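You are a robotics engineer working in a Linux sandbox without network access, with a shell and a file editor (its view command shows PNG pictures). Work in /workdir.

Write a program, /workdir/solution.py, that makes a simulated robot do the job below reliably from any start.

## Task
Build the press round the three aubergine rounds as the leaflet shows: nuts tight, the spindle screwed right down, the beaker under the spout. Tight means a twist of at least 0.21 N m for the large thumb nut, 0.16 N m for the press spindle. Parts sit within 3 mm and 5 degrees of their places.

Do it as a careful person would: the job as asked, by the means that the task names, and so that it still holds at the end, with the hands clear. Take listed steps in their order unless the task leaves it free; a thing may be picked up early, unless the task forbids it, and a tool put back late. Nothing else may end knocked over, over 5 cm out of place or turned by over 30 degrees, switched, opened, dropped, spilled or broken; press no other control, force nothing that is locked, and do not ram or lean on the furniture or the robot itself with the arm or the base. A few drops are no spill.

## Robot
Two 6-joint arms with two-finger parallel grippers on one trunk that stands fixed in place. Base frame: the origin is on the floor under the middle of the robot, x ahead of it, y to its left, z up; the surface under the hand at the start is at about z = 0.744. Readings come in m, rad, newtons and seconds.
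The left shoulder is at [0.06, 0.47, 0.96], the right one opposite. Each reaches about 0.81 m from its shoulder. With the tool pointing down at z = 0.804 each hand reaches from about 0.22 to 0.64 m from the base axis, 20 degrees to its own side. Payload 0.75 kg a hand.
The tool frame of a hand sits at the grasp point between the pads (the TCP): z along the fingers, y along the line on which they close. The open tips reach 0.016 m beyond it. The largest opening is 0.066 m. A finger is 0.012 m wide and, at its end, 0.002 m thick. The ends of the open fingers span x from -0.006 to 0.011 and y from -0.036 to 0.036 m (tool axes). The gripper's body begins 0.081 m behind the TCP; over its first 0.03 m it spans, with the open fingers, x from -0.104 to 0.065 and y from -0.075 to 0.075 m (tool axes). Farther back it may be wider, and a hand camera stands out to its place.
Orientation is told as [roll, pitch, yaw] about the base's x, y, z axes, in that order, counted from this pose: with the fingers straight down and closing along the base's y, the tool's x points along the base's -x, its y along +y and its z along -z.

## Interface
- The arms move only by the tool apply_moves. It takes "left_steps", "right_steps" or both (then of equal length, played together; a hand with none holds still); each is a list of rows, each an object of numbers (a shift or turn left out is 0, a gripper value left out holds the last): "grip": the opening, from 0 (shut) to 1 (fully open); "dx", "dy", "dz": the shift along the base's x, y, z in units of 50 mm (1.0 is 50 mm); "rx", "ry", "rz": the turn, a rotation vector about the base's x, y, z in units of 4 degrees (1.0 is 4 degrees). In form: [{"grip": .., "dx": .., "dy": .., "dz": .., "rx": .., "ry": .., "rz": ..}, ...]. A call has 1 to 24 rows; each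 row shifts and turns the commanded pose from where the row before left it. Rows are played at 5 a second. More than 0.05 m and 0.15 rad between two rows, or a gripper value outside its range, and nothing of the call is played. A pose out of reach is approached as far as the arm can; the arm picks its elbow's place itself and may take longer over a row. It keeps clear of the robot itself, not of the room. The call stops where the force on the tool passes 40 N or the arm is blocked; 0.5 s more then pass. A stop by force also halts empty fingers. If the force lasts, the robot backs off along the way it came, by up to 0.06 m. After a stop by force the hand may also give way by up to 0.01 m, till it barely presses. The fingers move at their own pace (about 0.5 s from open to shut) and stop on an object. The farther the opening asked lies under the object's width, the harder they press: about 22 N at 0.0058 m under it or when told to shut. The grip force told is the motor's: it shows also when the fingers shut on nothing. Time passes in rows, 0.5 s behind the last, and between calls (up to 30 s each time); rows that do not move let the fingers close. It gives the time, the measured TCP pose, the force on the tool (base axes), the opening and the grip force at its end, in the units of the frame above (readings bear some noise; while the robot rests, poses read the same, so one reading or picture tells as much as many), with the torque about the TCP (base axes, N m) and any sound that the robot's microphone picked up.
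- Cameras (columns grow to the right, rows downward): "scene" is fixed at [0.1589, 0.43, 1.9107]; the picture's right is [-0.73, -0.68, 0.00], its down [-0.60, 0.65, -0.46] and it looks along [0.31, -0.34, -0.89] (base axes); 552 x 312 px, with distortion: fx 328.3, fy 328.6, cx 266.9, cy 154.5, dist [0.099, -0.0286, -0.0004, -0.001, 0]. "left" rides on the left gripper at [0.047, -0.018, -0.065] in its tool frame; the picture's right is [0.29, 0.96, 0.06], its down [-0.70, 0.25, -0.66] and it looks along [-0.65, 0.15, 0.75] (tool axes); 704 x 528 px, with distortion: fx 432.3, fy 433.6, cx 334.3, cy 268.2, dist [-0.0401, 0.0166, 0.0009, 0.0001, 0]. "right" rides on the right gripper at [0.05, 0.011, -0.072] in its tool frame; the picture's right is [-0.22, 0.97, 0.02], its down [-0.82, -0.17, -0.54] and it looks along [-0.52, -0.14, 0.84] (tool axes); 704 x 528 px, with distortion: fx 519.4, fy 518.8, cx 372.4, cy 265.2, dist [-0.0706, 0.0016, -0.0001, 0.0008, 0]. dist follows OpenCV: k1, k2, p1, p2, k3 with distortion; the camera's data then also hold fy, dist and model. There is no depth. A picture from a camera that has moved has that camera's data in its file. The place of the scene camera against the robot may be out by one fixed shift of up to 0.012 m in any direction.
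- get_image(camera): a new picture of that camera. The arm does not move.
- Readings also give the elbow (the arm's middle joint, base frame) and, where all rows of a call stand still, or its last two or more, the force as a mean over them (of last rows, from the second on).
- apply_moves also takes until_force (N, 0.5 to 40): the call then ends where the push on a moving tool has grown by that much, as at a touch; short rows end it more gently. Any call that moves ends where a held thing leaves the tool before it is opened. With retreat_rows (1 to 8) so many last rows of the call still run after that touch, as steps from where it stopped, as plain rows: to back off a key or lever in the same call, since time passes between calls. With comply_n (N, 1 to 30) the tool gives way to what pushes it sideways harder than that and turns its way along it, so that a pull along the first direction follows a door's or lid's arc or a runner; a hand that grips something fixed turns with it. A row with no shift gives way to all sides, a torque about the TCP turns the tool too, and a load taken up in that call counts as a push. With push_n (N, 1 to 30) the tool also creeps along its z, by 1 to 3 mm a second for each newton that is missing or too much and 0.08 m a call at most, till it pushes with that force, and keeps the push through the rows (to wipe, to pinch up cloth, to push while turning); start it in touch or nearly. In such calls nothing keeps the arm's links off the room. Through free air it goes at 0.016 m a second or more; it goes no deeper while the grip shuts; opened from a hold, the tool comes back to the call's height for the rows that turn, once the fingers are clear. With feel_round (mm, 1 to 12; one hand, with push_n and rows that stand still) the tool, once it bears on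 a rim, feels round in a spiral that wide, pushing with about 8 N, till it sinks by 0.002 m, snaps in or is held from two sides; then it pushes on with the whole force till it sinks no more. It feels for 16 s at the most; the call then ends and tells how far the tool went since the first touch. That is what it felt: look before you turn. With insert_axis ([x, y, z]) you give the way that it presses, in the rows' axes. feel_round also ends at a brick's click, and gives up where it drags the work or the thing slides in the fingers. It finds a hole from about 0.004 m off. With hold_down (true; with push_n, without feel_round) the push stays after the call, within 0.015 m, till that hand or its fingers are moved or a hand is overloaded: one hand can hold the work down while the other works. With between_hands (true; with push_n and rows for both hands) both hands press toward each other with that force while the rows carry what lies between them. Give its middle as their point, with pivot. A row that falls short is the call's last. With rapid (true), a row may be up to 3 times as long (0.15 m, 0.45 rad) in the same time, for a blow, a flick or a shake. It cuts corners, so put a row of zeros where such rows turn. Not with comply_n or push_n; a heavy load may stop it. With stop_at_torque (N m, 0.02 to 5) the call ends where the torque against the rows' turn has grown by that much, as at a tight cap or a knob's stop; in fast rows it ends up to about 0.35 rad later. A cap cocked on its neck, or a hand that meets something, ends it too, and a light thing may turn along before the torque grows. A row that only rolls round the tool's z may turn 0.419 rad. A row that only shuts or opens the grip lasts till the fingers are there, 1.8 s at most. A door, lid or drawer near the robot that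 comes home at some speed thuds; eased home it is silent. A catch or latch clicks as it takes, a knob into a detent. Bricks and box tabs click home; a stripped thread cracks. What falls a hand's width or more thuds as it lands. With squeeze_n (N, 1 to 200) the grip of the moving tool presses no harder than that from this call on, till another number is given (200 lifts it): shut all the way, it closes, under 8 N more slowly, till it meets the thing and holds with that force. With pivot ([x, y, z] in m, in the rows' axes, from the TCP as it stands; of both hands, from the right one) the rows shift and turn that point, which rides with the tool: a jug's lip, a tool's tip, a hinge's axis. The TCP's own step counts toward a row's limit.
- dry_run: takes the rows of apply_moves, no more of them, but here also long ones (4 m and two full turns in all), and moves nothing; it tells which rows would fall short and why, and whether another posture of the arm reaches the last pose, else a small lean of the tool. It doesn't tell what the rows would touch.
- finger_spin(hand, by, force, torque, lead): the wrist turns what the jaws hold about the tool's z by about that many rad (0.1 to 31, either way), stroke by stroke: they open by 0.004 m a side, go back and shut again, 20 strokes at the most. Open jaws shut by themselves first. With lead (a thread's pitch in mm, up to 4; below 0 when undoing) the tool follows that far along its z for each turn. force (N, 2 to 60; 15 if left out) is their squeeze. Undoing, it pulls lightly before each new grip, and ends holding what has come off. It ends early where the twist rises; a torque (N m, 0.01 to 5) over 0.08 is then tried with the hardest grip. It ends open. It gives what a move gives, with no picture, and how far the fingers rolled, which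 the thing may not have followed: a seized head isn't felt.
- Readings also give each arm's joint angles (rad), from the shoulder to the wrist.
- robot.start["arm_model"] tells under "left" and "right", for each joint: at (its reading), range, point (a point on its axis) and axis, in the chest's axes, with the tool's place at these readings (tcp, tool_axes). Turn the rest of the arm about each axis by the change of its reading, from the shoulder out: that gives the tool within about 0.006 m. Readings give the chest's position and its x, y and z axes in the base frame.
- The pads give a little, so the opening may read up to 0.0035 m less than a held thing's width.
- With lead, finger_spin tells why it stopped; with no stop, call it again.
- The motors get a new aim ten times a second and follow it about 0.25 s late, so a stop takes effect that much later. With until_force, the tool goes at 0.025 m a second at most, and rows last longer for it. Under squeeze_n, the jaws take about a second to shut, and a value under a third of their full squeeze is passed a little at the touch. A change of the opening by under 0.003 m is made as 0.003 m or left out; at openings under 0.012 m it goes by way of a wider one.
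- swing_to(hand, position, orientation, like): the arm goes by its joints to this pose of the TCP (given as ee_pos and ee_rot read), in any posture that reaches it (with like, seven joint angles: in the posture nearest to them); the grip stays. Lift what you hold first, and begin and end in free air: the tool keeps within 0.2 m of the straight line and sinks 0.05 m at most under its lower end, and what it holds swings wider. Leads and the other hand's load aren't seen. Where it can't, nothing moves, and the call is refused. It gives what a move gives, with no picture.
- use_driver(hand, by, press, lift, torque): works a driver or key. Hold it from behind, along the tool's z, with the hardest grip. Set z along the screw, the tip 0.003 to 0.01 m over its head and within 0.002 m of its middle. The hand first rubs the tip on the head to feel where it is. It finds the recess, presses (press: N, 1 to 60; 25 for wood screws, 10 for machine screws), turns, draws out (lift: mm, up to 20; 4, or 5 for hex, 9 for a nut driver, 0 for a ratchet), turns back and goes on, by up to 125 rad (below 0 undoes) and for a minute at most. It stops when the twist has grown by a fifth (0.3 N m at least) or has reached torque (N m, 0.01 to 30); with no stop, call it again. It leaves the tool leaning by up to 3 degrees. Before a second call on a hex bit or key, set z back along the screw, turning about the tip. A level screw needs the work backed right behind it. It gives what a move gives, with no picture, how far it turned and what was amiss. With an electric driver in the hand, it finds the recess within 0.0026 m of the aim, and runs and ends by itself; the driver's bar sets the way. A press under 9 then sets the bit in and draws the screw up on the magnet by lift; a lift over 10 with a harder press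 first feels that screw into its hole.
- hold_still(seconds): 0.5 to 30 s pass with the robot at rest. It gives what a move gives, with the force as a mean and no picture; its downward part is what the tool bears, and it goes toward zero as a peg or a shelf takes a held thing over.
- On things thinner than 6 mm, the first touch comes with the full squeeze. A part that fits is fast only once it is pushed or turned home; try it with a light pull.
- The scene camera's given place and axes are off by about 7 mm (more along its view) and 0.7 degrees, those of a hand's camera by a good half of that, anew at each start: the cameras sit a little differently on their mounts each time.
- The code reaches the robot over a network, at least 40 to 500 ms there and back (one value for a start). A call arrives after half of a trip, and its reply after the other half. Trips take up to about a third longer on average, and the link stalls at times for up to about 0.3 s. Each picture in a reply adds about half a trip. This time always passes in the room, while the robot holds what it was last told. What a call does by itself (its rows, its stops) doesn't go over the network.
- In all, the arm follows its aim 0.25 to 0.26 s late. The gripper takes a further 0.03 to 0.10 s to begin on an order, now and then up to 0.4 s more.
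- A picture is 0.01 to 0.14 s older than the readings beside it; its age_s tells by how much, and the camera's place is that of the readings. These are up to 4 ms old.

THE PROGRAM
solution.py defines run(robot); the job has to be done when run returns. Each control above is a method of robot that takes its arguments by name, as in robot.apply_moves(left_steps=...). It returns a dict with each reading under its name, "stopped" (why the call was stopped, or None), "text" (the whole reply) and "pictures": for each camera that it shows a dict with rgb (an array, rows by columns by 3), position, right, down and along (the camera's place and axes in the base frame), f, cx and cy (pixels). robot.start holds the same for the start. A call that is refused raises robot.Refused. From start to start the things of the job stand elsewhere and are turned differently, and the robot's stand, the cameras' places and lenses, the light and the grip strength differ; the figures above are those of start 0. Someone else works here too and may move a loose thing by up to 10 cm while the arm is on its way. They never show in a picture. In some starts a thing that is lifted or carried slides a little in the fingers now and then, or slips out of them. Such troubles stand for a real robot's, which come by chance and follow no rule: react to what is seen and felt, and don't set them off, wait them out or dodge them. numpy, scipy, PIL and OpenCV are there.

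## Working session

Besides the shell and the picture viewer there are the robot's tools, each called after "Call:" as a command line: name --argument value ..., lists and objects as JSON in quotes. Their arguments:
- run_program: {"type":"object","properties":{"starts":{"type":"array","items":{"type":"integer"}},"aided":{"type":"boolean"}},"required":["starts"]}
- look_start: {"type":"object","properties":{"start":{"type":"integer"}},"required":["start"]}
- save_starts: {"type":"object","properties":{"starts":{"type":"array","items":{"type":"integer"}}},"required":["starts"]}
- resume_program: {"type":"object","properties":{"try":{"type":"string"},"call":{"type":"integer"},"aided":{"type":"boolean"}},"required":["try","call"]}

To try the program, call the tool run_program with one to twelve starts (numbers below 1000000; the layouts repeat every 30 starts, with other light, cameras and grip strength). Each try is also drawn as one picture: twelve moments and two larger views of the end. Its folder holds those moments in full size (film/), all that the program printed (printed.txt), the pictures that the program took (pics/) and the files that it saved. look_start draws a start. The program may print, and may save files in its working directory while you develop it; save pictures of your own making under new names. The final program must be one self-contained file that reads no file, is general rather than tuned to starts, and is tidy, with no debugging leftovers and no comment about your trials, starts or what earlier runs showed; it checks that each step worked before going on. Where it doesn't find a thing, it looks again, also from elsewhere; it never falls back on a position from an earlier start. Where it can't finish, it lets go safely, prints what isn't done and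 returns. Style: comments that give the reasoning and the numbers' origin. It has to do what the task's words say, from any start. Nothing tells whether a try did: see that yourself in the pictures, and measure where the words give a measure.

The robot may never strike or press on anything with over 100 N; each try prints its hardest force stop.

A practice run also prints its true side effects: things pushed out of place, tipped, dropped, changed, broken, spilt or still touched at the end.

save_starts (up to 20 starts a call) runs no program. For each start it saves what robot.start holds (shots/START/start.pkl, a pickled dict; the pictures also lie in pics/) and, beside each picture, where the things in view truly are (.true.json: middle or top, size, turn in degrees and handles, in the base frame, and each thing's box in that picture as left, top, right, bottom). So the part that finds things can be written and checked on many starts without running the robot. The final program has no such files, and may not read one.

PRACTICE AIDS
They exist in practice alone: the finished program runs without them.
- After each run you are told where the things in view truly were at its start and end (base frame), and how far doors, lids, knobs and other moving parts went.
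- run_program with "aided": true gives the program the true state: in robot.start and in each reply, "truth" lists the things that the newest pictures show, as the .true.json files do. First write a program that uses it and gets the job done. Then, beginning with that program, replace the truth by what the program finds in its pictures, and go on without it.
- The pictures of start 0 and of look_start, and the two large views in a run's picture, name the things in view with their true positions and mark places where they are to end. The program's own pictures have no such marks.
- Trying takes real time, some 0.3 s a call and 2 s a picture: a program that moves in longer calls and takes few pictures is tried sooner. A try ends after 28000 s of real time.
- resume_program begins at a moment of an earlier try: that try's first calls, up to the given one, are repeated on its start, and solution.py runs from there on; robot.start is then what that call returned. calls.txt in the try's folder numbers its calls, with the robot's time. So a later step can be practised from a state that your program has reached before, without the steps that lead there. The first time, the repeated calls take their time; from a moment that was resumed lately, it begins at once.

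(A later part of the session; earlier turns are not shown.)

View /workdir/tmp/a.png

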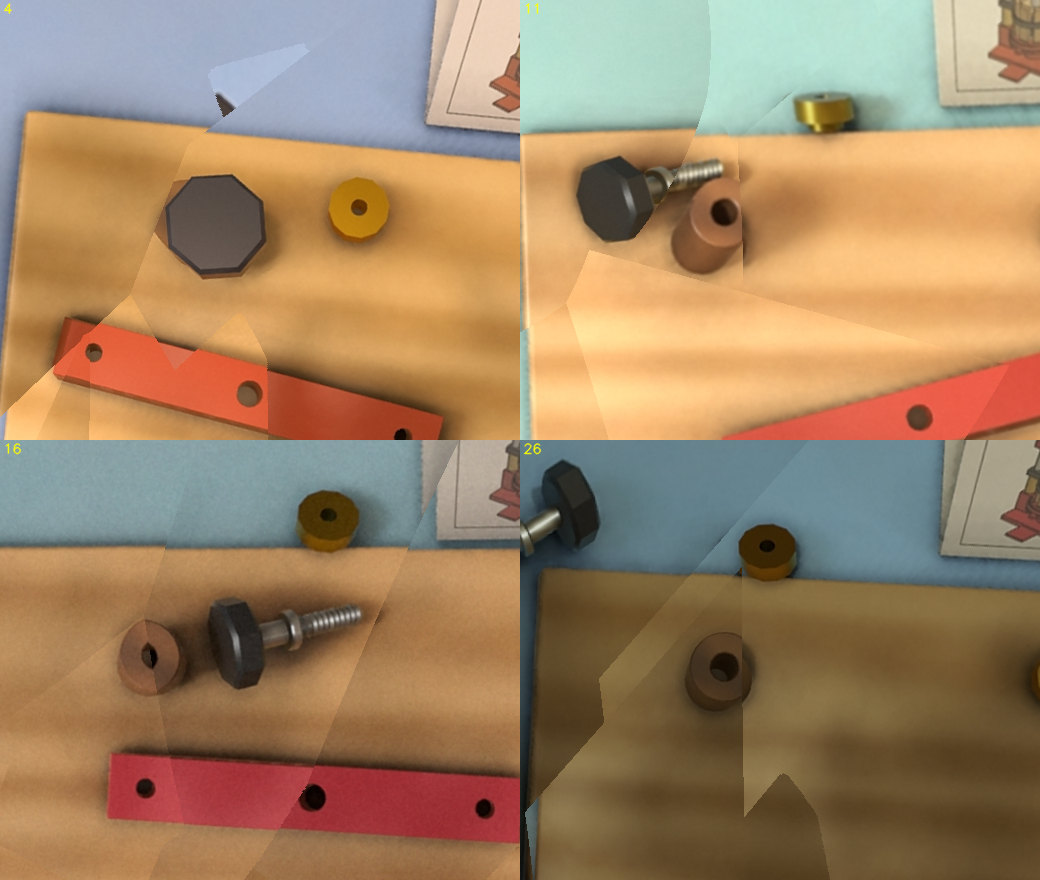

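```bash
cd /workdir && wc -l src/*.py && cat build.sh && cat src/62_kinds.py src/65_planning.py
```

```text
   225 src/10_geometry.py
   116 src/20_shapes.py
   256 src/30_vision.py
    92 src/35_finding.py
    78 src/40_kinematics.py
   260 src/50_arms.py
   221 src/60_room.py
   144 src/62_kinds.py
   128 src/65_planning.py
   267 src/70_bench.py
   299 src/80_handling.py
   168 src/90_job.py
  2254 total
#!/bin/bash
# ./build.sh [extra dev files...]
cd /workdir; python - "$@" <<'P'
import sys,glob
open('solution.py','w').write('\n\n\n'.join(open(f).read().strip('\n') for f in sorted(glob.glob('src/*.py'))+sys.argv[1:])+'\n')
compile(open('solution.py').read(),'solution.py','exec')
P
wc -l solution.py
# ---------------------------------------------------------------- the parts and the leaflet's steps

PAD = np.array([3.7, 0, 11.8]) * MM     # where the fingers bear, in the tool frame: 4 mm behind their ends
ROUND = 24                              # a round part is tried at so many turns


class Grasp:
    def __init__(self, tool, width, cost):
        self.tool, self.width, self.cost = tool, width, cost

    def opening(self, spare):
        """An opening in whole mm that leaves so many mm on each side."""
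        return min(round(self.width / MM + 2 * spare), 66)


class Kind:
    """A kind of part. Its origin is the middle of its underside as it sits in the press.

    spins, flips: it looks the same after one so-manyth of a turn about z, and upside down.
    tilts: degrees about x and y by which it may also lie on the table.
    pinches: for each a point, the line of closing, the width there, and how much it is to be shunned.
    places: x, y, z and turn in the press. It comes in at the height `clear`, goes down `aside` off its place,
    meets a close fit at the height `entry`, and may be let go `drop` above its place.
    """

    def __init__(self, name, shape, side, spins, flips, tilts, pinches, places, clear,
                 entry=None, aside=0, drop=0, squeeze=FULL_SQUEEZE, pitch=0, black=None, usual=1, rocks=0.5, steady=(0,)):
        self.name, self.shape, self.side, self.spins, self.pinches = name, shape, side, spins, pinches
        self.squeeze, self.pitch, self.usual, self.rocks = squeeze, pitch * shape.mm, usual, rocks
        self.points = skin(shape.corners, 7 * MM)
        corners = np.concatenate(shape.corners)
        self.middle = UP * corners[:, 2].max() / 2
        self.radius = norm(corners - self.middle).max()
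        ways_up = [np.eye(4), shift(*2 * self.middle) @ turn(EX, np.pi)][:1 + flips]
        self.likes = np.array([turn(UP, 2 * np.pi * k / spins) @ up for up in ways_up for k in range(spins)])
        self.rests = [self.lying(rot(np.multiply((*tilt, 0), DEG))) for tilt in [(0, 0), *tilts]]
        self.steady = [self.rests[k] for k in steady]
        self.places = [shift(*np.multiply(place[:3], shape.mm)) @ turn(UP, place[3] * DEG) for place in places]
        self.clear, self.aside, self.drop = clear * shape.mm, aside * shape.mm, drop * shape.mm
        self.entry = entry and entry * shape.mm
        self.black = black and UP * black * shape.mm

    def lying(self, R):
        """Its pose on the ground when turned that way, with its middle over the origin."""
        T = frame(R) @ shift(*-self.middle)
        return shift(z=-put(T, np.concatenate(self.shape.corners))[:, 2].min()) @ T

    def period(self, rest):
        """After what turn about the vertical it looks the same, lying that way."""
        if abs(rest[2, 2]) > 0.99:
            return 2 * np.pi / self.spins if self.spins < 8 else 0
        return np.pi if len(self.likes) > self.spins else 2 * np.pi

    @cached_property
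    def grasps(self):
        """Each pinch from every angle, with the camera to either side, that keeps the hand off the part."""
        grasps, widest = [], 105 if len(self.likes) > self.spins else 172.5
        for point, axis, width, cost in self.pinches:
            ahead = -UP if axis[2] == 0 else EX
            for angle, side in itertools.product(np.arange(-widest, widest + 1, 7.5) * DEG, (1, -1)):
                y, z = side * axis, rot(axis * angle) @ ahead
                R = np.c_[np.cross(y, z), y, z]
                grasp = Grasp(frame(R, np.multiply(point, self.shape.mm) - R @ PAD), width * self.shape.mm, cost)
                if not self.shape.holds(put(grasp.tool, np.concatenate(hand_points(grasp.opening(3))[:2]))).any():
                    grasps.append(grasp)
        return grasps

    @cached_property
    def too_low(self):
        """Which grasps would put the hand into the table, whichever steady way the part lies on it."""
        lying = np.concatenate([rest @ self.likes for rest in self.steady])
        return np.array([put(lying @ grasp.tool, hand_points(grasp.opening(5))[1])[..., 2].min(1).max() < 5 * MM
                         for grasp in self.grasps])

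    def misfit(self, T, goal):
        """By how many m and rad the part at T misses the goal."""
        turns = inv(goal) @ T @ self.likes
        cosine = turns[:, 2, 2] if self.spins >= 8 else (np.trace(turns, axis1=1, axis2=2) - 2) / 2
        return norm(put(T, self.middle) - put(goal, self.middle)), np.arccos(min(cosine.max(), 1))


def leaflet(scale):
    """The kinds of part in the leaflet's order."""
    def posts(z):
        return [(0, POST_Y, z, 0), (0, -POST_Y, z, 0)]

    def outward(degrees):
        return rot(UP * degrees * DEG)[:, 0]

    sleeve_top, stack_top, stave_top, bar_top = BLOCK_TOP + 50, FLOOR + 3 * 18, SLOT_BOTTOM + 100, POST_TOP + 16
    on_side = [(90, 0)]
    return [
        # Aubergine dents from 7 N on. It is held high up, or the fingertips would drag the round below.
        Kind("aubergine round", Shape(scale).cylinder(28.7, 0, 18, bevel=1.5, top=0.3).circle(27.5, 18),
             "right", ROUND, True, on_side, [((0, 0, 12), EY, 58, 0), ((0, 0, 9), UP, 18, 3)],
             [(0, 0, FLOOR + 18 * k, 0) for k in range(3)], clear=stack_top, squeeze=4),
        Kind("sleeve", Shape(scale, 1.5).cylinder(12.7, 0, 50).circle(8.8, 50).circle(8.8, 0, face=-1),
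             "right", ROUND, True, on_side, [((0, 0, 37), EY, 26, 0), ((0, 0, 25), EY, 26, 1), ((0, 0, 25), UP, 50, 2)],
             posts(BLOCK_TOP), clear=STUD_TOP + 10, entry=POST_TOP, drop=4, usual=2),
        Kind("hoop", hoop_shape(scale), "right", 2, True, [(0, 10), (0, -10), (6, 0), (-6, 0)],
             [(56.7 * outward(a) + z * UP, outward(a), 4, z / 4 - 1) for a in range(-60, 61, 15) for z in (6, 8.5)]
             + [((0, 72, 8), EX, 30, 4)],
             [(0, 0, sleeve_top, 0)], clear=STUD_TOP + 18, entry=POST_TOP, drop=4, rocks=4),
        Kind("stave", Shape(scale, 2).box((-5.9, 5.9), (-12.8, 12.8), (0, 100), bevel=0.7),
             "left", 2, True, [(90, 0), (0, 90)],
             [((0, 0, 88), EX, 12, 0), ((0, 0, 90), EY, 26, 0.3), ((0, 0, 62), EX, 12, 2), ((0, 0, 62), EY, 26, 2)],
             [(*46 * outward(a)[:2], SLOT_BOTTOM, a) for a in (45, 0, 90, 135, -45, 180, -90, -135)],
             clear=stave_top + 13, entry=FLOOR, aside=-3, drop=6, steady=(0, 2)),
        Kind("pressing plate", plate_shape(scale),
             "right", ROUND, False, [(130, 0), (180, 0)], [((0, 0, 31), EY, 23, 0), ((-27, 0, 6), UP, 11, 2)],
             [(0, 0, stack_top, 0)], clear=stave_top + 13, entry=stave_top),
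        Kind("crossbar", crossbar_shape(scale), "left", 2, True, [(0, 28), (0, -28), (0, 90)],
             [((0, y, 8.5), EX, 32, y / 9) for y in (0, 12, 25, 45)] + [((0, 0, 8), UP, 16, 2)],
             [(0, 0, POST_TOP, 0)], clear=STUD_TOP + 18, entry=STUD_TOP, drop=2, usual=3, rocks=5),
        Kind("thumb nut", nut_shape(scale), "left", ROUND, False, [(90, 0), (180, 0), (22, 0), (45, 0), (67, 0)],
             [((0, 0, 10), EY, 30.5, 0), ((0, 0, 7.4), UP, 14.8, 2), ((3, 0, 12.5), EY, 30.5, 2),
              ((4.5, 0, 14.5), EY, 30.5, 5)],
             posts(bar_top), clear=STUD_TOP + 10, entry=STUD_TOP, drop=10, pitch=1.25, squeeze=22, usual=6, rocks=7, steady=(0, 1, 2)),
        Kind("spindle", spindle_shape(scale), "left", 8, False, [(91, 0), (76, 0), (62, 0), (106, 0), (180, 0)],
             [((0, 0, 65), EY, 40.4, 0), ((0, 0, 49), EY, 12, 2), ((0, 0, 24), EY, 11, 4)],
             [(0, 0, bar_top - 35.7, 0)], clear=STUD_TOP + 5, entry=bar_top, drop=20, pitch=1.75, squeeze=14, black=66, usual=5, rocks=7, steady=(2,)),
        Kind("beaker", beaker_shape(scale),
             "right", ROUND, False, [(90, 0), (180, 0)], [((0, 0, 25), EY, 44, 0)],
             [(-90.5, 0, 5.4, 0)], clear=25, aside=-18, squeeze=10),
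    ]


class Part(Body):
    def __init__(self, kind, T):
        super().__init__(kind.shape, T)
        self.kind = kind
        self.place = None

    @property
    def middle(self):
        return put(self.T, self.kind.middle)

    def unsure(self, spread):
        """The doubt, widened by a turn of its flats if it has any."""
        return either(spread, doubt(0, (0, 0, 9), self.T)) if self.kind.pitch else spread

    def sample(self):
        """A dozen points spread over the part."""
        return put(self.T, np.random.default_rng(0).permutation(self.kind.points)[:12])
# ---------------------------------------------------------------- choosing grips

# What it costs when the fingertips, or the rest of the hand, keep only so many mm from other things.
CRAMP = ((-1, 0, 1.5, 3, 6, 12), (99, 3, 0.8, 0.3, 0, 0), (99, 12, 6, 2.5, 0.8, 0))
HOPELESS = 60
REGRIP = 5
# A part at the edge of reach can be taken at a slant, and then tips into the closing grip; or the fingers can
# come down wide open, astride of something. Each makeshift: its price, degrees of tilt and turn, mm more opening.
MAKESHIFTS = sorted((abs(tilt) / 4 + (tilt / 8) ** 2 + abs(yaw) / 2.5 + wider / 8, tilt, yaw, wider)
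                    for tilt in (-24, -16, -8, -4, 0, 4, 8, 16, 24)
                    for yaw in (-36, -24, -12, -8, -4, 0, 4, 8, 12, 24, 36) for wider in (0, 16))


def strain(arm, poses, opening, heights, rise, limit=HOPELESS):
    """What speaks against each tool pose, if the hand also has to reach so much higher; exact up to the limit."""
    q = arm.joints(poses)
    room = np.minimum(leeway(q), leeway(arm.joints(shift(z=rise) @ poses)))
    lean = np.arccos(np.clip(-poses[..., 2, 2], -1, 1))
    cost = 3 * np.clip(1 - room / 0.25, 0, 1) ** 2 + 0.7 * lean ** 2 + 0.2 * q[..., 3] ** 2 + 0.03 * q[..., 5] ** 2
    # Closing askew, one finger comes first and shoves the part.
    cost += 4 * abs(poses[..., 2, 1]) + 99 * (room < 0) + 99 * (lean > 92 * DEG)
    points = hand_points(opening)
    for clouds, prices in zip((points[:1], points[1:]), CRAMP[1:]):
        worth = cost < limit
        cost[worth] += np.interp(heights.clearance(poses[worth], *clouds), CRAMP[0], prices)
    return cost


def grip_costs(arm, kind, T, heights, spare, rise, makeshift=MAKESHIFTS[0], limits=HOPELESS):
    """For each of the kind's grasps on a part at T: the least cost, exact up to its limit, and that tool pose."""
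    price, tilt, yaw, wider = makeshift
    square = T @ kind.likes @ np.array([grasp.tool for grasp in kind.grasps])[:, None]
    pads, hinges = square[..., :3, :] @ np.r_[PAD, 1], unit(np.cross(square[..., :3, 1], UP))
    R = Rotation.from_rotvec(hinges.reshape(-1, 3) * tilt * DEG).as_matrix().reshape(*hinges.shape, 3)
    R = about(2, yaw * DEG) @ R @ square[..., :3, :3]
    poses = frames(R, pads - R @ PAD)
    openings = np.array([grasp.opening(spare) for grasp in kind.grasps])
    costs, limits = np.empty(poses.shape[:2]), np.broadcast_to(limits, len(poses))[:, None] - price
    for opening in set(openings):
        these = openings == opening
        costs[these] = strain(arm, poses[these], min(opening + wider, 66), heights, rise, limits[these])
        for k in map(tuple, np.argwhere(these[:, None] & (costs < limits)) if price else ()):
            # The open fingertips have to miss the part, and the nearly shut fingers whatever they are astride of.
            if (kind.shape.holds(put(inv(T) @ poses[k], hand_points(opening)[0])).any()
                    or wider and heights.margin(put(poses[k], hand_points(opening - 5)[2])) < 0):
                costs[k] = 99
    return costs.min(1) + price, poses[np.arange(len(poses)), costs.argmin(1)]


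class Leg(NamedTuple):
    """One carry: the arm takes the part by a grasp at a tool pose, and brings it to a spot, or else to its goal."""
    cost: float
    arm: Arm
    grasp: Grasp
    pose: np.ndarray
    opening: float
    spot: np.ndarray


def first_leg(arms, part, goal, rise, heights, spots):
    """The beginning of the cheapest way to the goal, setting the part down on up to two of the spots."""
    kind = part.kind
    own = np.array([grasp.cost for grasp in kind.grasps])

    def take(makeshifts):
        legs, least = [], HOPELESS + 1
        for makeshift, (k, arm) in itertools.product(makeshifts, enumerate(arms)):
            rest = own + onward[k]
            if len(legs) < 2 or (makeshift[0] + rest.min() + 1 < least and norm(part.middle - arm.shoulder) < 0.8 + kind.radius):
                costs, poses = grip_costs(arm, kind, part.T, heights, 5, 0.025, makeshift, least - rest)
                best = (costs + rest).argmin()
                legs.append(Leg((costs + rest)[best], arm, kind.grasps[best], poses[best],
                                (kind.grasps[best].opening(5) + makeshift[3]) * MM, [*spots, None][via[k, best]]))
                least = min(least, legs[-1].cost)
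        return min(legs, key=lambda leg: leg.cost)

    # An unsteady grasp counts again where the part has to be fitted.
    onward = np.array([grip_costs(arm, kind, goal, heights, 2.5, rise)[0] for arm in arms]) + own
    via = np.full(onward.shape, -1)
    direct = take(MAKESHIFTS[:1])
    if direct.cost < (own + onward).min() + REGRIP:
        return direct
    there = np.array([[grip_costs(arm, kind, T, heights, 5, 0.025)[0] for arm in arms] for T in spots])
    for _ in range(2 if len(spots) else 0):
        through = there + (there + own + onward).min((1, 2), keepdims=True) + REGRIP
        via = np.where(through.min(0) < onward, through.argmin(0), via)
        onward = np.minimum(onward, through.min(0))
    return take(MAKESHIFTS)


def easiest_order(arms, kind, press, bodies):
    """The order in which to fill a kind's places, and what each then costs.

    Staves get in each other's way: the one that is easiest with all others there comes last, and so on.
    """
    own = np.array([grasp.cost for grasp in kind.grasps])
    left, order, costs = [Body(kind.shape, press @ place) for place in kind.places], [], []

    def cost(part):
        heights = Heights([body for body in (*bodies, *left) if body is not part], press[2, 3] - 0.01)
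        goal = shift(z=kind.drop) @ part.T
        rise = press[2, 3] + kind.clear - goal[2, 3]
        return min((grip_costs(arm, kind, goal, heights, 2.5, rise)[0] + 2 * own + 99 * kind.too_low).min()
                   + REGRIP * (arm.side != kind.side) for arm in arms)

    while left:
        least, last = min((cost(left[k]), k) for k in (range(len(left)) if len(kind.places) > 3 else [-1]))
        order.insert(0, inv(press) @ left.pop(last).T)
        costs.insert(0, least)
    return order, costs


def best_stroke(arms, kind, seat, heights):
    """The arm and the tool poses of the best clockwise stroke for turning a part that is down in its seat.

    The press is too far off for an upright hand, so the hand leans, and swings round the thread's axis.
    Strokes are multiples of 45 degrees, so that the fingers meet the flats alike each time.
    """
    point, _, width, _ = kind.pinches[0]
    options = []
    for arm, lean, roll in itertools.product(arms, np.arange(0, 61, 7.5) * DEG, (0, np.pi)):
        R = leaned(np.arange(180, -180, -7.5) * DEG, lean, roll)
        poses = frames(R, put(seat, np.multiply(point, kind.shape.mm)) - R @ PAD)
        cost = strain(arm, poses, round(width) + 10, heights, kind.drop)
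        for count in (6, 12, 18, 24):
            worst = np.lib.stride_tricks.sliding_window_view(cost, count + 1).max(1)
            options.append((worst.min() + 20 / count, arm, poses[worst.argmin():][:count + 1]))
    return min(options, key=lambda option: option[0])
```

```bash
cd /workdir && cat src/90_job.py dev/r2.py dev/r1.py dev/h.py
```

```text
# ---------------------------------------------------------------- the job

# Where the press may be built: mm ahead and to the left of its place, and degrees turned. Its middle stays
# 45 mm behind the board's edge, and its foot clear of the racks.
WORK_PLACES = ((-90, 0, 0), (-92, 15, 10), (-95, 20, 19))


class Builder(Handler):
    def __init__(self, rig):
        super().__init__(rig)
        self.steps = [("find the parts", self.survey), ("build the press", self.plan_steps)]

    def plan_steps(self):
        """The press stands at the edge of reach, so it is drawn nearer, built, and slid back to where it stood."""
        nearer, orders = self.work_place()
        self.steps.append(("draw the press nearer", self.slide_press, nearer))
        for kind in self.kinds:
            for count, place in enumerate(orders[kind], 1):
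                stack = [other for other in orders[kind][:count] if norm((other - place)[:2, 3]) < MM]
                self.steps.append((f"fit {kind.name}", self.fit, kind, stack))
                if kind.pitch:
                    self.steps.append((f"tighten {kind.name}", self.tighten, kind, place))
        self.steps.insert(-1, ("slide the press back", self.slide_press, self.press.T))

    def work_place(self):
        """Where the hands can best reach into the press, and the order of each kind's places there."""
        options = []
        for x, y, yaw in WORK_PLACES:
            press = self.board.T @ shift(*np.multiply((x, y), self.board.shape.mm)) @ turn(UP, yaw * DEG)
            bodies, orders, total = [self.board, Body(self.press.shape, press)], {}, 0.15 * yaw
            for kind in self.kinds:
                orders[kind], costs = easiest_order(self.rig.arms, kind, press, bodies)
                bodies += [Body(kind.shape, press @ place) for place in kind.places]
                total += sum(costs)
            options.append((total, press, orders))
        note("work places", [option[0] for option in options])
        return min(options, key=lambda option: option[0])[1:]

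    def part_at(self, place):
        return next((part for part in self.parts if part.place is place), None)

    def examine(self, first, parts):
        """Look how parts sit in the press; if that arm's camera doesn't find them, with the other's."""
        top = parts[-1]
        for arm in (first, first.other):
            self.park(arm.other)
            pictures = self.inspect(arm, top.sample(), [0.17 + top.kind.radius] * 2, 40 * DEG, top)
            self.register(pictures)
            unseen = [part for part in parts if not self.follow_part(
                pictures, part, doubt((1, 1, 2.5), 0.8, lever=part.T[:3, 3] - part.middle))]
            if not unseen:
                return
        raise Lost(unseen[-1])

    def sits(self, part, play=0.0):
        """Whether a part is in its place, or at most so much above it."""
        kind, goal = part.kind, self.press.T @ part.place
        above = np.clip((part.middle - put(goal, kind.middle))[2], 0, play)
        off, askew = kind.misfit(part.T, shift(z=above) @ goal)
        note("checked", off * 1000, askew / DEG, put(inv(goal), part.T[:3, 3]) * 1000)
        # Where no fit vouches for the task's 3 mm, twice the pictures' error of 0.4 mm is kept in hand.
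        return off < (3 if kind.drop else 2.2) * MM and askew < 4.5 * DEG

    def put_aside(self, arm):
        """Set the held part on the table: in a way that it will stay in if possible, else just as it hangs."""
        part = arm.held
        self.park(arm.other)
        for rests in (part.kind.steady, [shift(z=2 * MM) @ part.kind.lying(DOWN @ arm.hold[:3, :3])]):
            spots = self.spots(part, self.heights(part), rests)
            costs = [self.best_turn(arm, spot, 0.025)[0] for spot in spots]
            if min(costs, default=99) < HOPELESS:
                return self.set_down(arm, spots[np.argmin(costs)])
        raise Mishap(f"there is no room to put the {part.kind.name} down")

    def fetch(self, kind, place):
        """Get a part of this kind into a hand that can fit it."""
        loose = [part for part in self.parts if part.kind is kind and part.place is None]
        if not loose:
            self.hunt(kind, put(self.board.T, [0.12, 0.35 if kind.side == "left" else -0.3, 0]))
            loose = self.parts[-1:]
        # One that lies amiss in the press is in the way of any other, and whatever lies on it is in its way.
        strays = [part for part in loose if norm((part.middle - self.press.T[:3, 3])[:2]) < 0.1]
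        strays.sort(key=lambda part: part.middle[2])
        while len(strays) > 1:
            part = strays.pop()
            leg = first_leg(self.rig.arms, part, part.T, 0.025, self.heights(part), ())
            self.pick(part, leg)
            self.put_aside(leg.arm)
        legs = {part: self.plan(part, place) for part in strays or loose}
        part = min(legs, key=lambda part: legs[part].cost)
        leg = legs[part]
        for _ in range(4):
            self.park(leg.arm.other)
            self.locate(leg.arm, part, leg.pose)
            leg = self.plan(part, place)
            self.pick(part, leg)
            if leg.spot is None:
                return leg.arm
            self.set_down(leg.arm, leg.spot)
            leg = self.plan(part, place)
        raise Mishap(f"the {kind.name} does not come into a good grip")

    def fit(self, kind, stack):
        """Have a part sit in each place of a stack. A screwed one only has to stand on its thread."""
        arm = self.rig.left
        for place in stack:
            if not self.part_at(place):
                arm = self.fetch(kind, place)
                part = self.insert(arm, place)
                # Threads take hold some five turns from home.
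                part.place, part.T = place, self.press.T @ place @ shift(z=5.5 * kind.pitch)
        parts = [self.part_at(place) for place in stack]
        self.examine(arm.other, parts)
        amiss = list(itertools.dropwhile(lambda part: self.sits(part, kind.drop if kind.pitch else 0), parts))
        for part in amiss:
            part.place = None
        if amiss:
            raise Mishap(f"the {kind.name} does not sit in its place")

    def tighten(self, kind, place):
        if not self.part_at(place):
            self.fit(kind, [place])
        part = self.part_at(place)
        tight = self.screw(part)
        self.examine(self.nearer_arm(part.middle).other, [part])
        if not (tight and self.sits(part)):
            raise Mishap(f"the {kind.name} is not tight")

    def recover(self, lost=None):
        """Get the hands empty and clear, and find what has gone astray."""
        if lost in self.parts:
            self.parts.remove(lost)
        for arm in self.rig.arms:
            if arm.held:
                self.put_aside(arm)
        for arm in self.rig.arms:
            self.park(arm)
        if lost:
            self.hunt(lost.kind, lost.middle)

    def persist(self, step, *arguments):
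        trouble = None
        for _ in range(5):
            try:
                if trouble:
                    self.recover(getattr(trouble, "part", None))
                return step(*arguments)
            except Mishap as mishap:
                note("MISHAP", mishap, [l.split()[-1] for l in traceback.format_exc().split("\n") if l.startswith("  File")])
                trouble = mishap
        raise trouble

    def build(self):
        try:
            while self.steps:
                self.persist(*self.steps[0][1:])
                del self.steps[0]
                checkpoint(self)
        except Mishap as mishap:
            print(f"Stopped: {mishap}. Not done:", ", ".join(step[0] for step in self.steps))
        try:
            self.persist(self.recover)
        except Mishap as mishap:
            print(f"The hands could not be cleared: {mishap}")


def run(robot):
    Builder(Rig(robot)).build()
def run(robot):
    b=Builder(Rig(Counted(robot)))
    def only():
        b.steps[1:]=[s for s in b.steps[1:] if any(k in s[0] for k in ('nearer','crossbar','nut','spindle'))]
    b.steps.append(('filter',only))
    try: b.build()
    except Exception as e: note(traceback.format_exc()); print(repr(e))
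    save(b,'end')
def run(robot):
    b=Builder(Rig(Counted(robot)))
    try: b.build()
    except Exception as e: note(traceback.format_exc()); print(repr(e))
    save(b,'end')
# ---- dev harness
import pickle,time,traceback,os
LOG=open('log.txt','w'); CALLS=[0]; T0=time.time(); SHOWN=[0]
np.set_printoptions(precision=2,suppress=True,linewidth=250)
def _f(a):
    if isinstance(a,(float,np.floating)): return f'{a:.3f}'
    if isinstance(a,list) and a and isinstance(a[0],(float,np.floating)): return str(np.array(a))
    return str(a)
def note(*a,show=None):
    tag=''
    if show:
        pics,bodies,others=show; ims=[]
        for p in pics:
            im=(255*(p.rgb[...,::-1]/255.)**.8).astype(np.uint8).copy()
            for b in bodies:
                o=Outline(p,b,[*bodies,*others])
                if not len(o.pixels): continue
                off,w=p.nearest_edges(o.pixels,o.normals,3)
                for u,of,ww in zip(o.pixels,off,w): cv2.circle(im,tuple(np.round(u*8).astype(int)),5,(0,255,0) if ww>0 and abs(of)<1 else (255,100,0),-1,cv2.LINE_AA,3)
            ims.append(im[::-1,::-1])
        tag=f'v{CALLS[0]:04d}.jpg'; cv2.imwrite(tag,np.hstack(ims),[1,88])
    print(f'{CALLS[0]} {time.time()-T0:.0f}s',*map(_f,a),tag,file=LOG,flush=True)
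TRACE=open('trace.txt','w')
def trace(arm,path,touching,through):
    r=arm.rig.reply
    print(CALLS[0],f"{r['clock']:.0f}",arm.side[0],len(path),'T' if touching else 'F',int(through),gap(arm.T,arm.true_pose(path[-1]))*1000,'dq',(arm.q-path[-1])*1000,'way',arm.way.astype(int),'q',arm.q,'F',r[arm.side+'_contact_force'],r[arm.side+'_torque'],f'{arm.opening*1000:.1f}',file=TRACE,flush=True)
class Counted:
    def __init__(s,r): s.r=r; s.start=r.start; s.Refused=r.Refused
    def __getattr__(s,k):
        if k.startswith('__'): raise AttributeError(k)
        def f(**a):
            out=getattr(s.r,k)(**a); CALLS[0]+=1
            if out.get('stopped'): note('STOP',out['stopped'])
            t=out.get('text','')
            for l in t.split('\n'):
                if 'sound' in l.lower() or 'heard' in l.lower(): note('SOUND',l[:200])
            if out.get('truth'):
                for t in out['truth']: print(CALLS[0],t,file=TR,flush=True)
            return out
        return f
    def __reduce__(s): return (int,(0,))
TR=open('truth.txt','w')
class _P(pickle.Pickler):
    def persistent_id(s,o):
        if isinstance(o,type) and globals().get(o.__name__) is o and o.__module__==Body.__module__: return o.__name__
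class _U(pickle.Unpickler):
    def persistent_load(s,k): return globals()[k]
def save(b,name):
    _P(open(f'cp_{name}.pkl','wb')).dump((CALLS[0],b)); note('CHECKPOINT',name)
def checkpoint(b): save(b,'survey' if b.steps and b.steps[0][0]=='build the press' else f'{len(b.steps):02d}'); note('NEXT',b.steps[:1] and b.steps[0][0])
def load(robot,f):
    CALLS[0],b=_U(open(f,'rb')).load(); b.rig.robot=Counted(robot); s=b.board.shape.mm/MM
    new={k.name:k for k in leaflet(s)}; b.kinds=list(new.values()); b.press.shape=base_shape(s); b.board.shape=board_shape(s)
    if any(k in f for k in ('019_','020_')):
        for o in (b.press,b.board): o.T=shift(z=-1.9*s*MM)@o.T
        for p in b.parts:
            if p.place is not None: p.place=shift(z=1.9*s*MM)@p.place
            elif p not in (b.rig.left.held,b.rig.right.held): p.T=shift(z=-1.2*MM)@p.T
        if hasattr(b,'pl'): b.pl=shift(z=1.9*s*MM)@b.pl
    for p in b.parts: p.kind=new[p.kind.name]; p.shape=p.kind.shape
    b.steps=[tuple(new[a.name] if isinstance(a,Kind) else a for a in st) for st in b.steps]
    return b
```

```bash
cd /workdir && cat src/80_handling.py
```

```text
# ---------------------------------------------------------------- taking and placing

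BEFORE_POST = shift(z=-0.06)


def way_out(T):
    """The steepest direction in which the fingers slide off what lies between them."""
    return unit(UP - T[2, 1] * T[:3, 1])


class Handler(Bench):
    def go(self, arm, T, step=0.012, **how):
        if not arm.go(T, step, **how):
            raise Mishap(f"the {arm.side} arm was stopped")

    def hover(self, arm, T, within=1.8 * MM):
        for _ in range(4):
            miss = gap(arm.T, T)
            if norm(miss[:3]) + 0.05 * norm(miss[3:]) < within:
                break
            self.go(arm, T)

    def follow_part(self, pictures, part, spread):
        """Fit a part's pose. It has mostly stirred very little, but now and then a lot. Tells whether it shows."""
        others, before, fits = self.around(part.middle), part.T, []
        for wider, tries in ((1, 1500), (3, 4000), (8, 8000)):
            part.T = before
            fits.append((match(pictures, part, part.unsure(wider * spread), others, tries) - 0.03 * np.log(wider), part.T))
            if fits[-1][0] > 0.55:
                break
        score, part.T = max(fits, key=lambda fit: fit[0])
        note("followed", part.kind.name, [fit[0] for fit in fits], gap(part.T, before) * 1000, show=(pictures, [part, self.press], others))
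        if score < 0.27:
            part.T = before
        return score >= 0.27

    def locate(self, arm, part, then=None):
        """Look at a loose part from close by."""
        size, rocks = part.kind.radius, part.kind.rocks / 3
        pictures = self.inspect(arm, part.sample(), [0.19 + 0.6 * size, 0.13 + 0.8 * size], 62 * DEG, part, then)
        spread = doubt((2, 2, 0.7), (rocks, rocks, 3), lever=part.T[:3, 3] - part.middle)
        # Someone may have moved it between the two pictures.
        if not (self.follow_part(pictures, part, spread) and self.still_there(pictures[-1], part)):
            raise Lost(part)
        self.settle(part)

    def still_there(self, picture, part):
        seen, others = Body(part.shape, part.T), [body for body in self.around(part.middle) if body is not part]
        search([picture], seen, doubt(1, 0.5), others, 400)
        score, count = agreement([picture], seen, others)
        note("glance", score, count)
        return count < 15 or score > 0.15

    def spots(self, part, heights, rests):
        """Poses on the free table before the board in which the part could be set down, to be taken anew."""
        kind, spots = part.kind, []
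        for (x, y), rest in itertools.product(((0.27, 0.1), (0.27, -0.1), (0.3, 0.27), (0.3, -0.27)), rests):
            yaws = np.arange(0, max(kind.period(rest) - 0.01, 0.01), np.pi / 4)
            spots += [shift(x, y, self.table) @ turn(UP, yaw) @ rest for yaw in yaws]
        spots = np.array(spots)
        return spots[heights.clearance(shift(z=13 * MM) @ spots, kind.points) >= 12]

    def plan(self, part, place):
        kind, heights = part.kind, self.heights(part)
        goal, rise = self.press.T @ place @ shift(z=kind.drop), kind.clear - place[2, 3] - kind.drop
        return first_leg(self.rig.arms, part, goal, rise, heights, self.spots(part, heights, kind.steady))

    def pick(self, part, leg):
        arm, grasp = leg.arm, leg.grasp
        if leg.cost > HOPELESS:
            raise Mishap(f"no hand can take the {part.kind.name} to its place")
        self.park(arm.other)
        out = way_out(leg.pose)
        above = shift(*25 * MM * out) @ leg.pose
        arm.grip(leg.opening)
        self.move(arm, above)
        self.hover(arm, above, 2.5 * MM)
        note("plan", part.kind.name, arm.side, leg.cost, grasp.width * 1000, grasp.tool[:3, 2], leg.pose[:3, 2], leg.spot is not None)
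        if not self.still_there(arm.look(), part):
            raise Lost(part)
        self.go(arm, leg.pose, 0.007, touching=True)
        if norm(gap(arm.T, leg.pose)[:3]) > 1.6 * MM:
            arm.learn_lag(0.1)
            self.go(arm, leg.pose, touching=True)
        note("at grasp", gap(arm.T, leg.pose) * 1000)
        arm.grip(0, part.kind.squeeze)
        note("gripped", arm.opening * 1000, grasp.width * 1000, gap(arm.T, leg.pose) * 1000)
        # Taken at a slant, the part may or may not have tipped into the grip.
        tipped = leg.pose @ inv(grasp.tool)
        slant = min((gap(T, tipped) for T in part.T @ part.kind.likes), key=norm)
        arm.held, arm.hold = part, inv(leg.pose) @ nudged(tipped, slant / 2)
        self.go(arm, shift(z=25 * MM) @ leg.pose, 0.008)
        self.check_grip(arm, grasp.width)

    def check_grip(self, arm, width):
        if not max(width - 4.5 * MM, 0.6 * MM) < arm.opening < width + 4.5 * MM:
            raise Mishap(f"the {arm.held.kind.name} is not in the fingers")

    def measure(self, arm, at_press=True):
        """See how the held part sits, with the other hand's camera from two sides and with its own."""
        part = arm.held
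        points = part.sample()
        # The picture has to show what lies just under the part, too.
        points = np.r_[points, points[np.argsort(points[:, 2])[:4]] - 3 * MM * UP]
        pictures = self.inspect(arm.other, points, [0.16 + part.kind.radius] * 2, 35 * DEG, part) + [arm.look()]
        if at_press and not self.register(pictures):
            self.find_press(arm.other, (2, 8, 40))
        spread = doubt((1.3, 0.9, 1.3), (1, 2, 1), arm.T, part.T[:3, 3] - put(arm.T, PAD))
        if not self.follow_part(pictures, part, spread):
            raise Mishap(f"the {part.kind.name} is not seen in the fingers")
        arm.hold = inv(arm.T) @ part.T

    def best_turn(self, arm, goal, rise):
        """Of the poses that are as good as the goal, the one that the hand can best bring the part to."""
        goals = goal @ arm.held.kind.likes
        opening = min(round(arm.opening / MM) + 5, 66)
        cost = strain(arm, goals @ inv(arm.hold), opening, self.heights(arm.held), rise)
        return cost.min(), arm.held.kind.likes[cost.argmin()]

    def release(self, arm, spare=3.5 * MM):
        arm.grip(arm.opening + 2 * spare)
        part, arm.held = arm.held, None
        arm.go(shift(*25 * MM * way_out(arm.T)) @ arm.T, 0.008)
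        return part

    def set_down(self, arm, spot):
        goal = spot @ self.best_turn(arm, spot, 0.025)[1]
        self.move(arm, shift(z=0.03) @ goal @ inv(arm.hold))
        self.measure(arm, at_press=False)
        self.park(arm.other)
        self.go(arm, shift(z=6 * MM) @ goal @ inv(arm.hold))
        self.go(arm, shift(z=-0.7 * MM) @ goal @ inv(arm.hold), 0.003, touching=True)
        self.release(arm, 6 * MM)

    def insert(self, arm, place):
        kind = arm.held.kind
        clear = kind.clear - place[2, 3]
        low = kind.entry - place[2, 3] + 4 * MM if kind.entry else 3.3 * MM

        def tool(height, aside=0.0):
            return self.press.T @ place @ shift(aside, 0, height) @ like @ inv(arm.hold)

        # If it turns out to have slid far in the fingers, the way down is planned and measured anew.
        for _ in range(3):
            cost, like = self.best_turn(arm, self.press.T @ place @ shift(z=kind.drop), clear - kind.drop)
            note("turn", cost)
            if cost > HOPELESS:
                raise Mishap(f"the {kind.name} sits badly in the fingers")
            self.move(arm, tool(clear, kind.aside))
            self.measure(arm)
            if abs(gap(arm.T, tool(clear, kind.aside)) / np.repeat([8 * MM, 6 * DEG], 3)).max() < 1:
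                break
        self.hover(arm, tool(clear, kind.aside))
        self.go(arm, tool(low, kind.aside), 0.016)
        if kind.entry:
            self.peck(arm, lambda height: tool(low - 4 * MM + height), measured=clear - low < 0.012)
        # A part that nothing guides is set down anew till the hand has landed true.
        for true_enough in (0.9, 1, 1.1, 1.3, 1.5):
            if not kind.drop:
                self.hover(arm, tool(3.3 * MM), 1.3 * MM)
            self.go(arm, tool(kind.drop - 0.5 * MM), 0.01, touching=True)
            note("placed", gap(arm.T, tool(kind.drop)) * 1000)
            if kind.drop or norm(gap(arm.T, tool(0))[:2]) < true_enough * MM:
                break
        return self.release(arm)

    def peck(self, arm, tool, measured):
        """Dab the part down till it goes into its fit. tool gives the pose that holds it so high above the mouth.

        Each dab lands a little off at random; where it was held up, the fit can't be, and the next goes
        where it is now likeliest. Dabs turn the part in the fingers, so it is measured anew after a few.
        """
        grid = np.moveaxis(np.mgrid[-4:4.1:0.2, -4:4.1:0.2], 0, -1) * MM
        belief = (1 + (norm(grid) / MM) ** 2) ** -2
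        for attempt in range(5):
            if attempt or not measured:
                self.hover(arm, tool(4 * MM), 2.5 * MM)
                self.measure(arm)
            self.hover(arm, tool(4 * MM), 2.5 * MM)
            mouth, drift = tool(0), np.zeros(2)
            for _ in range(4):
                chance = cv2.GaussianBlur(belief, (0, 0), 3)
                aim = grid[np.unravel_index(chance.argmax(), chance.shape)]
                poses = [shift(*aim - drift, z * MM) @ mouth for z in (4, 4, 2, 0.5, -1, -3, -5, -5)]
                if not arm.follow(list(arm.joints(np.array(poses))), touching=True):
                    raise Mishap(f"the {arm.side} arm was stopped")
                landed = put(arm.T @ arm.hold, np.zeros(3)) - put(mouth @ arm.hold, np.zeros(3))
                note("peck", aim * 1000, landed * 1000, self.rig.reply[arm.side + "_contact_force"])
                if landed[2] < -3 * MM:
                    return
                belief *= 1 - 0.85 * np.exp(-(norm(grid - landed[:2]) / (0.6 * MM)) ** 2)
                drift += 0.35 * np.clip(landed[:2] - aim, -2 * MM, 2 * MM)
        raise Mishap(f"the {arm.held.kind.name} does not go in")

    def screw(self, part):
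        """Turn a part down its thread, stroke by stroke. Tells whether it came tight."""
        kind, seat = part.kind, self.press.T @ part.place
        cost, arm, poses = best_stroke(self.rig.arms, kind, seat, self.heights(part))
        if cost > HOPELESS:
            raise Mishap(f"no hand can turn the {kind.name}")
        advance, width = kind.pitch * (len(poses) - 1) / 48, kind.pinches[0][2] * kind.shape.mm
        heights = np.maximum(np.arange(max(part.T[2, 3] - seat[2, 3], 0), -1.5 * kind.pitch, -advance), 0)
        note("strokes", arm.side, cost, len(poses), poses[0, :3, 2], heights[0] * 1000)
        self.park(arm.other)
        arm.grip(width + 10 * MM)
        self.move(arm, shift(z=heights[0] + 0.02) @ poses[0])
        for height in heights:
            self.hover(arm, shift(z=height + 0.5 * MM) @ poses[0], 2.2 * MM)
            part.T = shift(z=height) @ seat
            note("stroke", height * 1000)
            path = arm.joints(shift(z=max(height - advance - 0.5 * MM, -0.3 * MM)) @ poses[1:])
            try:
                if self.stroke(arm, kind, width, path, near_seat=height - advance < kind.pitch / 2):
                    return True
            finally:
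                arm.grip(width + 10 * MM)
            arm.follow(eased(arm.q, arm.joints(shift(z=height + 0.5 * MM) @ poses[-2::-1])))
        return False

    def stroke(self, arm, kind, width, path, near_seat):
        """Grip a part and turn it along the path. Tells whether it came tight.

        The fingers serve as a torque limiter. Only when the part stands fast can its corners prise them apart,
        which takes the squeeze times the length of a flat, and friction on top: over 0.25 N m for both threads.
        Near the seat they are read every 15 degrees; past a corner they would walk off and rock the press.
        """
        arm.grip(0, kind.squeeze)
        flats = WIDEST
        for piece in np.split(path, len(path) // 2 if near_seat else 1):
            flats = min(flats, arm.opening)
            if flats < width - 5 * MM or not arm.follow([*piece, piece[-1]], touching=True):
                raise Mishap(f"the {kind.name} does not turn in the fingers")
            note("turned", gap(arm.T, arm.true_pose(piece[-1])) * 1000, self.rig.reply[arm.side + "_torque"][2], arm.opening * 1000, self.rig.reply[arm.side + "_grip_force"])
            if near_seat and arm.opening > flats + 0.7 * MM:
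                return True
        return False

    def handhold(self, arm, goal, opening):
        """The best grip low on the arm's own post for sliding the press, and the step to make."""
        mm = self.press.shape.mm
        toward, lean, height = (grid.ravel() for grid in np.meshgrid(
            np.arange(-40, 111, 10) * DEG, np.arange(20, 76, 5) * DEG, (82, 90, 98, 110)))
        posts = np.outer(height, UP * mm) + arm.sign * POST_Y * mm * EY
        step = put(goal, posts[0]) - put(self.press.T, posts[0])
        poses = frames(leaned(-arm.sign * toward, lean), put(self.press.T, posts))
        heights = Heights([body for body in self.bodies if body not in self.built], self.table)
        built = cKDTree(np.concatenate([put(body.T, skin(body.shape.corners, 7 * MM)) for body in self.built]))
        on_the_way = [shift(*share * step) @ poses for share in np.linspace(0, 1, 9)]
        ends = [T @ nudged(np.eye(4), share * gap(BEFORE_POST, np.eye(4))) for T in on_the_way[::8] for share in (0, 0.5, 1)]
        cost = np.max([strain(arm, T, opening - 20, heights, 0) for T in on_the_way]
                      + [strain(arm, T, opening, heights, 0) for T in ends], 0)
        # From the side, a finger gets behind the post. The higher the grip, the sooner the press tips.
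        cost += np.cos(toward) + 0.03 * (height - height.min())
        for T in (poses, self.press.T @ inv(goal) @ on_the_way[-1]):
            apart = built.query(put(T, hand_points(opening)[1]), distance_upper_bound=0.02)[0].min(1)
            cost += np.interp(apart / MM, (3, 4, 11), (HOPELESS, 15, 0))
        if cost.min() > HOPELESS:
            raise Mishap(f"the {arm.side} hand finds no hold on the press")
        return poses[cost.argmin()], step

    def slide_press(self, goal):
        """Slide the press on its board with a hand on each post, or on the sleeve round it."""
        opening = 44 if len(self.built) > 4 else 36
        posts = np.multiply([(0, POST_Y, 0), (0, -POST_Y, 0)], self.press.shape.mm)
        for near_enough in (8, 8, 12, 18, 25):
            if norm(put(goal, posts) - put(self.press.T, posts)).max() < near_enough * MM:
                return
            holds = {arm: self.handhold(arm, goal, opening) for arm in self.rig.arms}
            self.park(self.rig.right)
            for arm, (pose, _) in holds.items():
                arm.grip(opening * MM)
                self.move(arm, pose @ BEFORE_POST)
                self.hover(arm, pose @ BEFORE_POST, 3 * MM)
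                self.go(arm, pose, touching=True)
                note("handhold", arm.side, pose[:3, 2], leeway(arm.joints(pose)), gap(arm.T, pose) * 1000)
            for arm in holds:
                arm.grip(0)
            starts, steps = np.array([arm.T for arm in holds]), np.array([step for _, step in holds.values()])
            done = 0 * steps
            # The soft arms trail their load: ask for that much more, and then take the strain off.
            for more, pace in ((1, 0.006), (2, 1), (0, 1)):
                aims = starts.copy()
                aims[:, :3, 3] += done + more * (steps - done)
                count = int(norm(steps).max() / pace) + 2
                through = self.rig.play({arm: list(arm.joints(np.linspace(frame(T[:3, :3], arm.T[:3, 3]), T, count)[1:]))
                                         for arm, T in zip(holds, aims)}, touching=True)
                done = (np.array([arm.T for arm in holds]) - starts)[:, :3, 3] * [1, 1, 0]
                note("slid", done.ravel() * 1000, steps.ravel() * 1000, [(self.rig.reply[arm.side + "_contact_force"], arm.opening) for arm in holds])
                if not through or norm(steps - done).max() > 0.025:
                    steps = done
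            before, after = put(self.press.T, posts), put(self.press.T, posts) + done
            turned = heading(after[0] - after[1]) - heading(before[0] - before[1])
            self.set_press(nudged(self.press.T, np.r_[done.mean(0), turned * UP]))
            for arm in holds:
                arm.grip((opening + 6) * MM)
            self.rig.play({arm: arm.line(arm.T @ BEFORE_POST, 0.015) for arm in holds})
            self.park(arm.other)
            self.find_press(arm, (8, 40))
        raise Mishap("the press does not slide")
```

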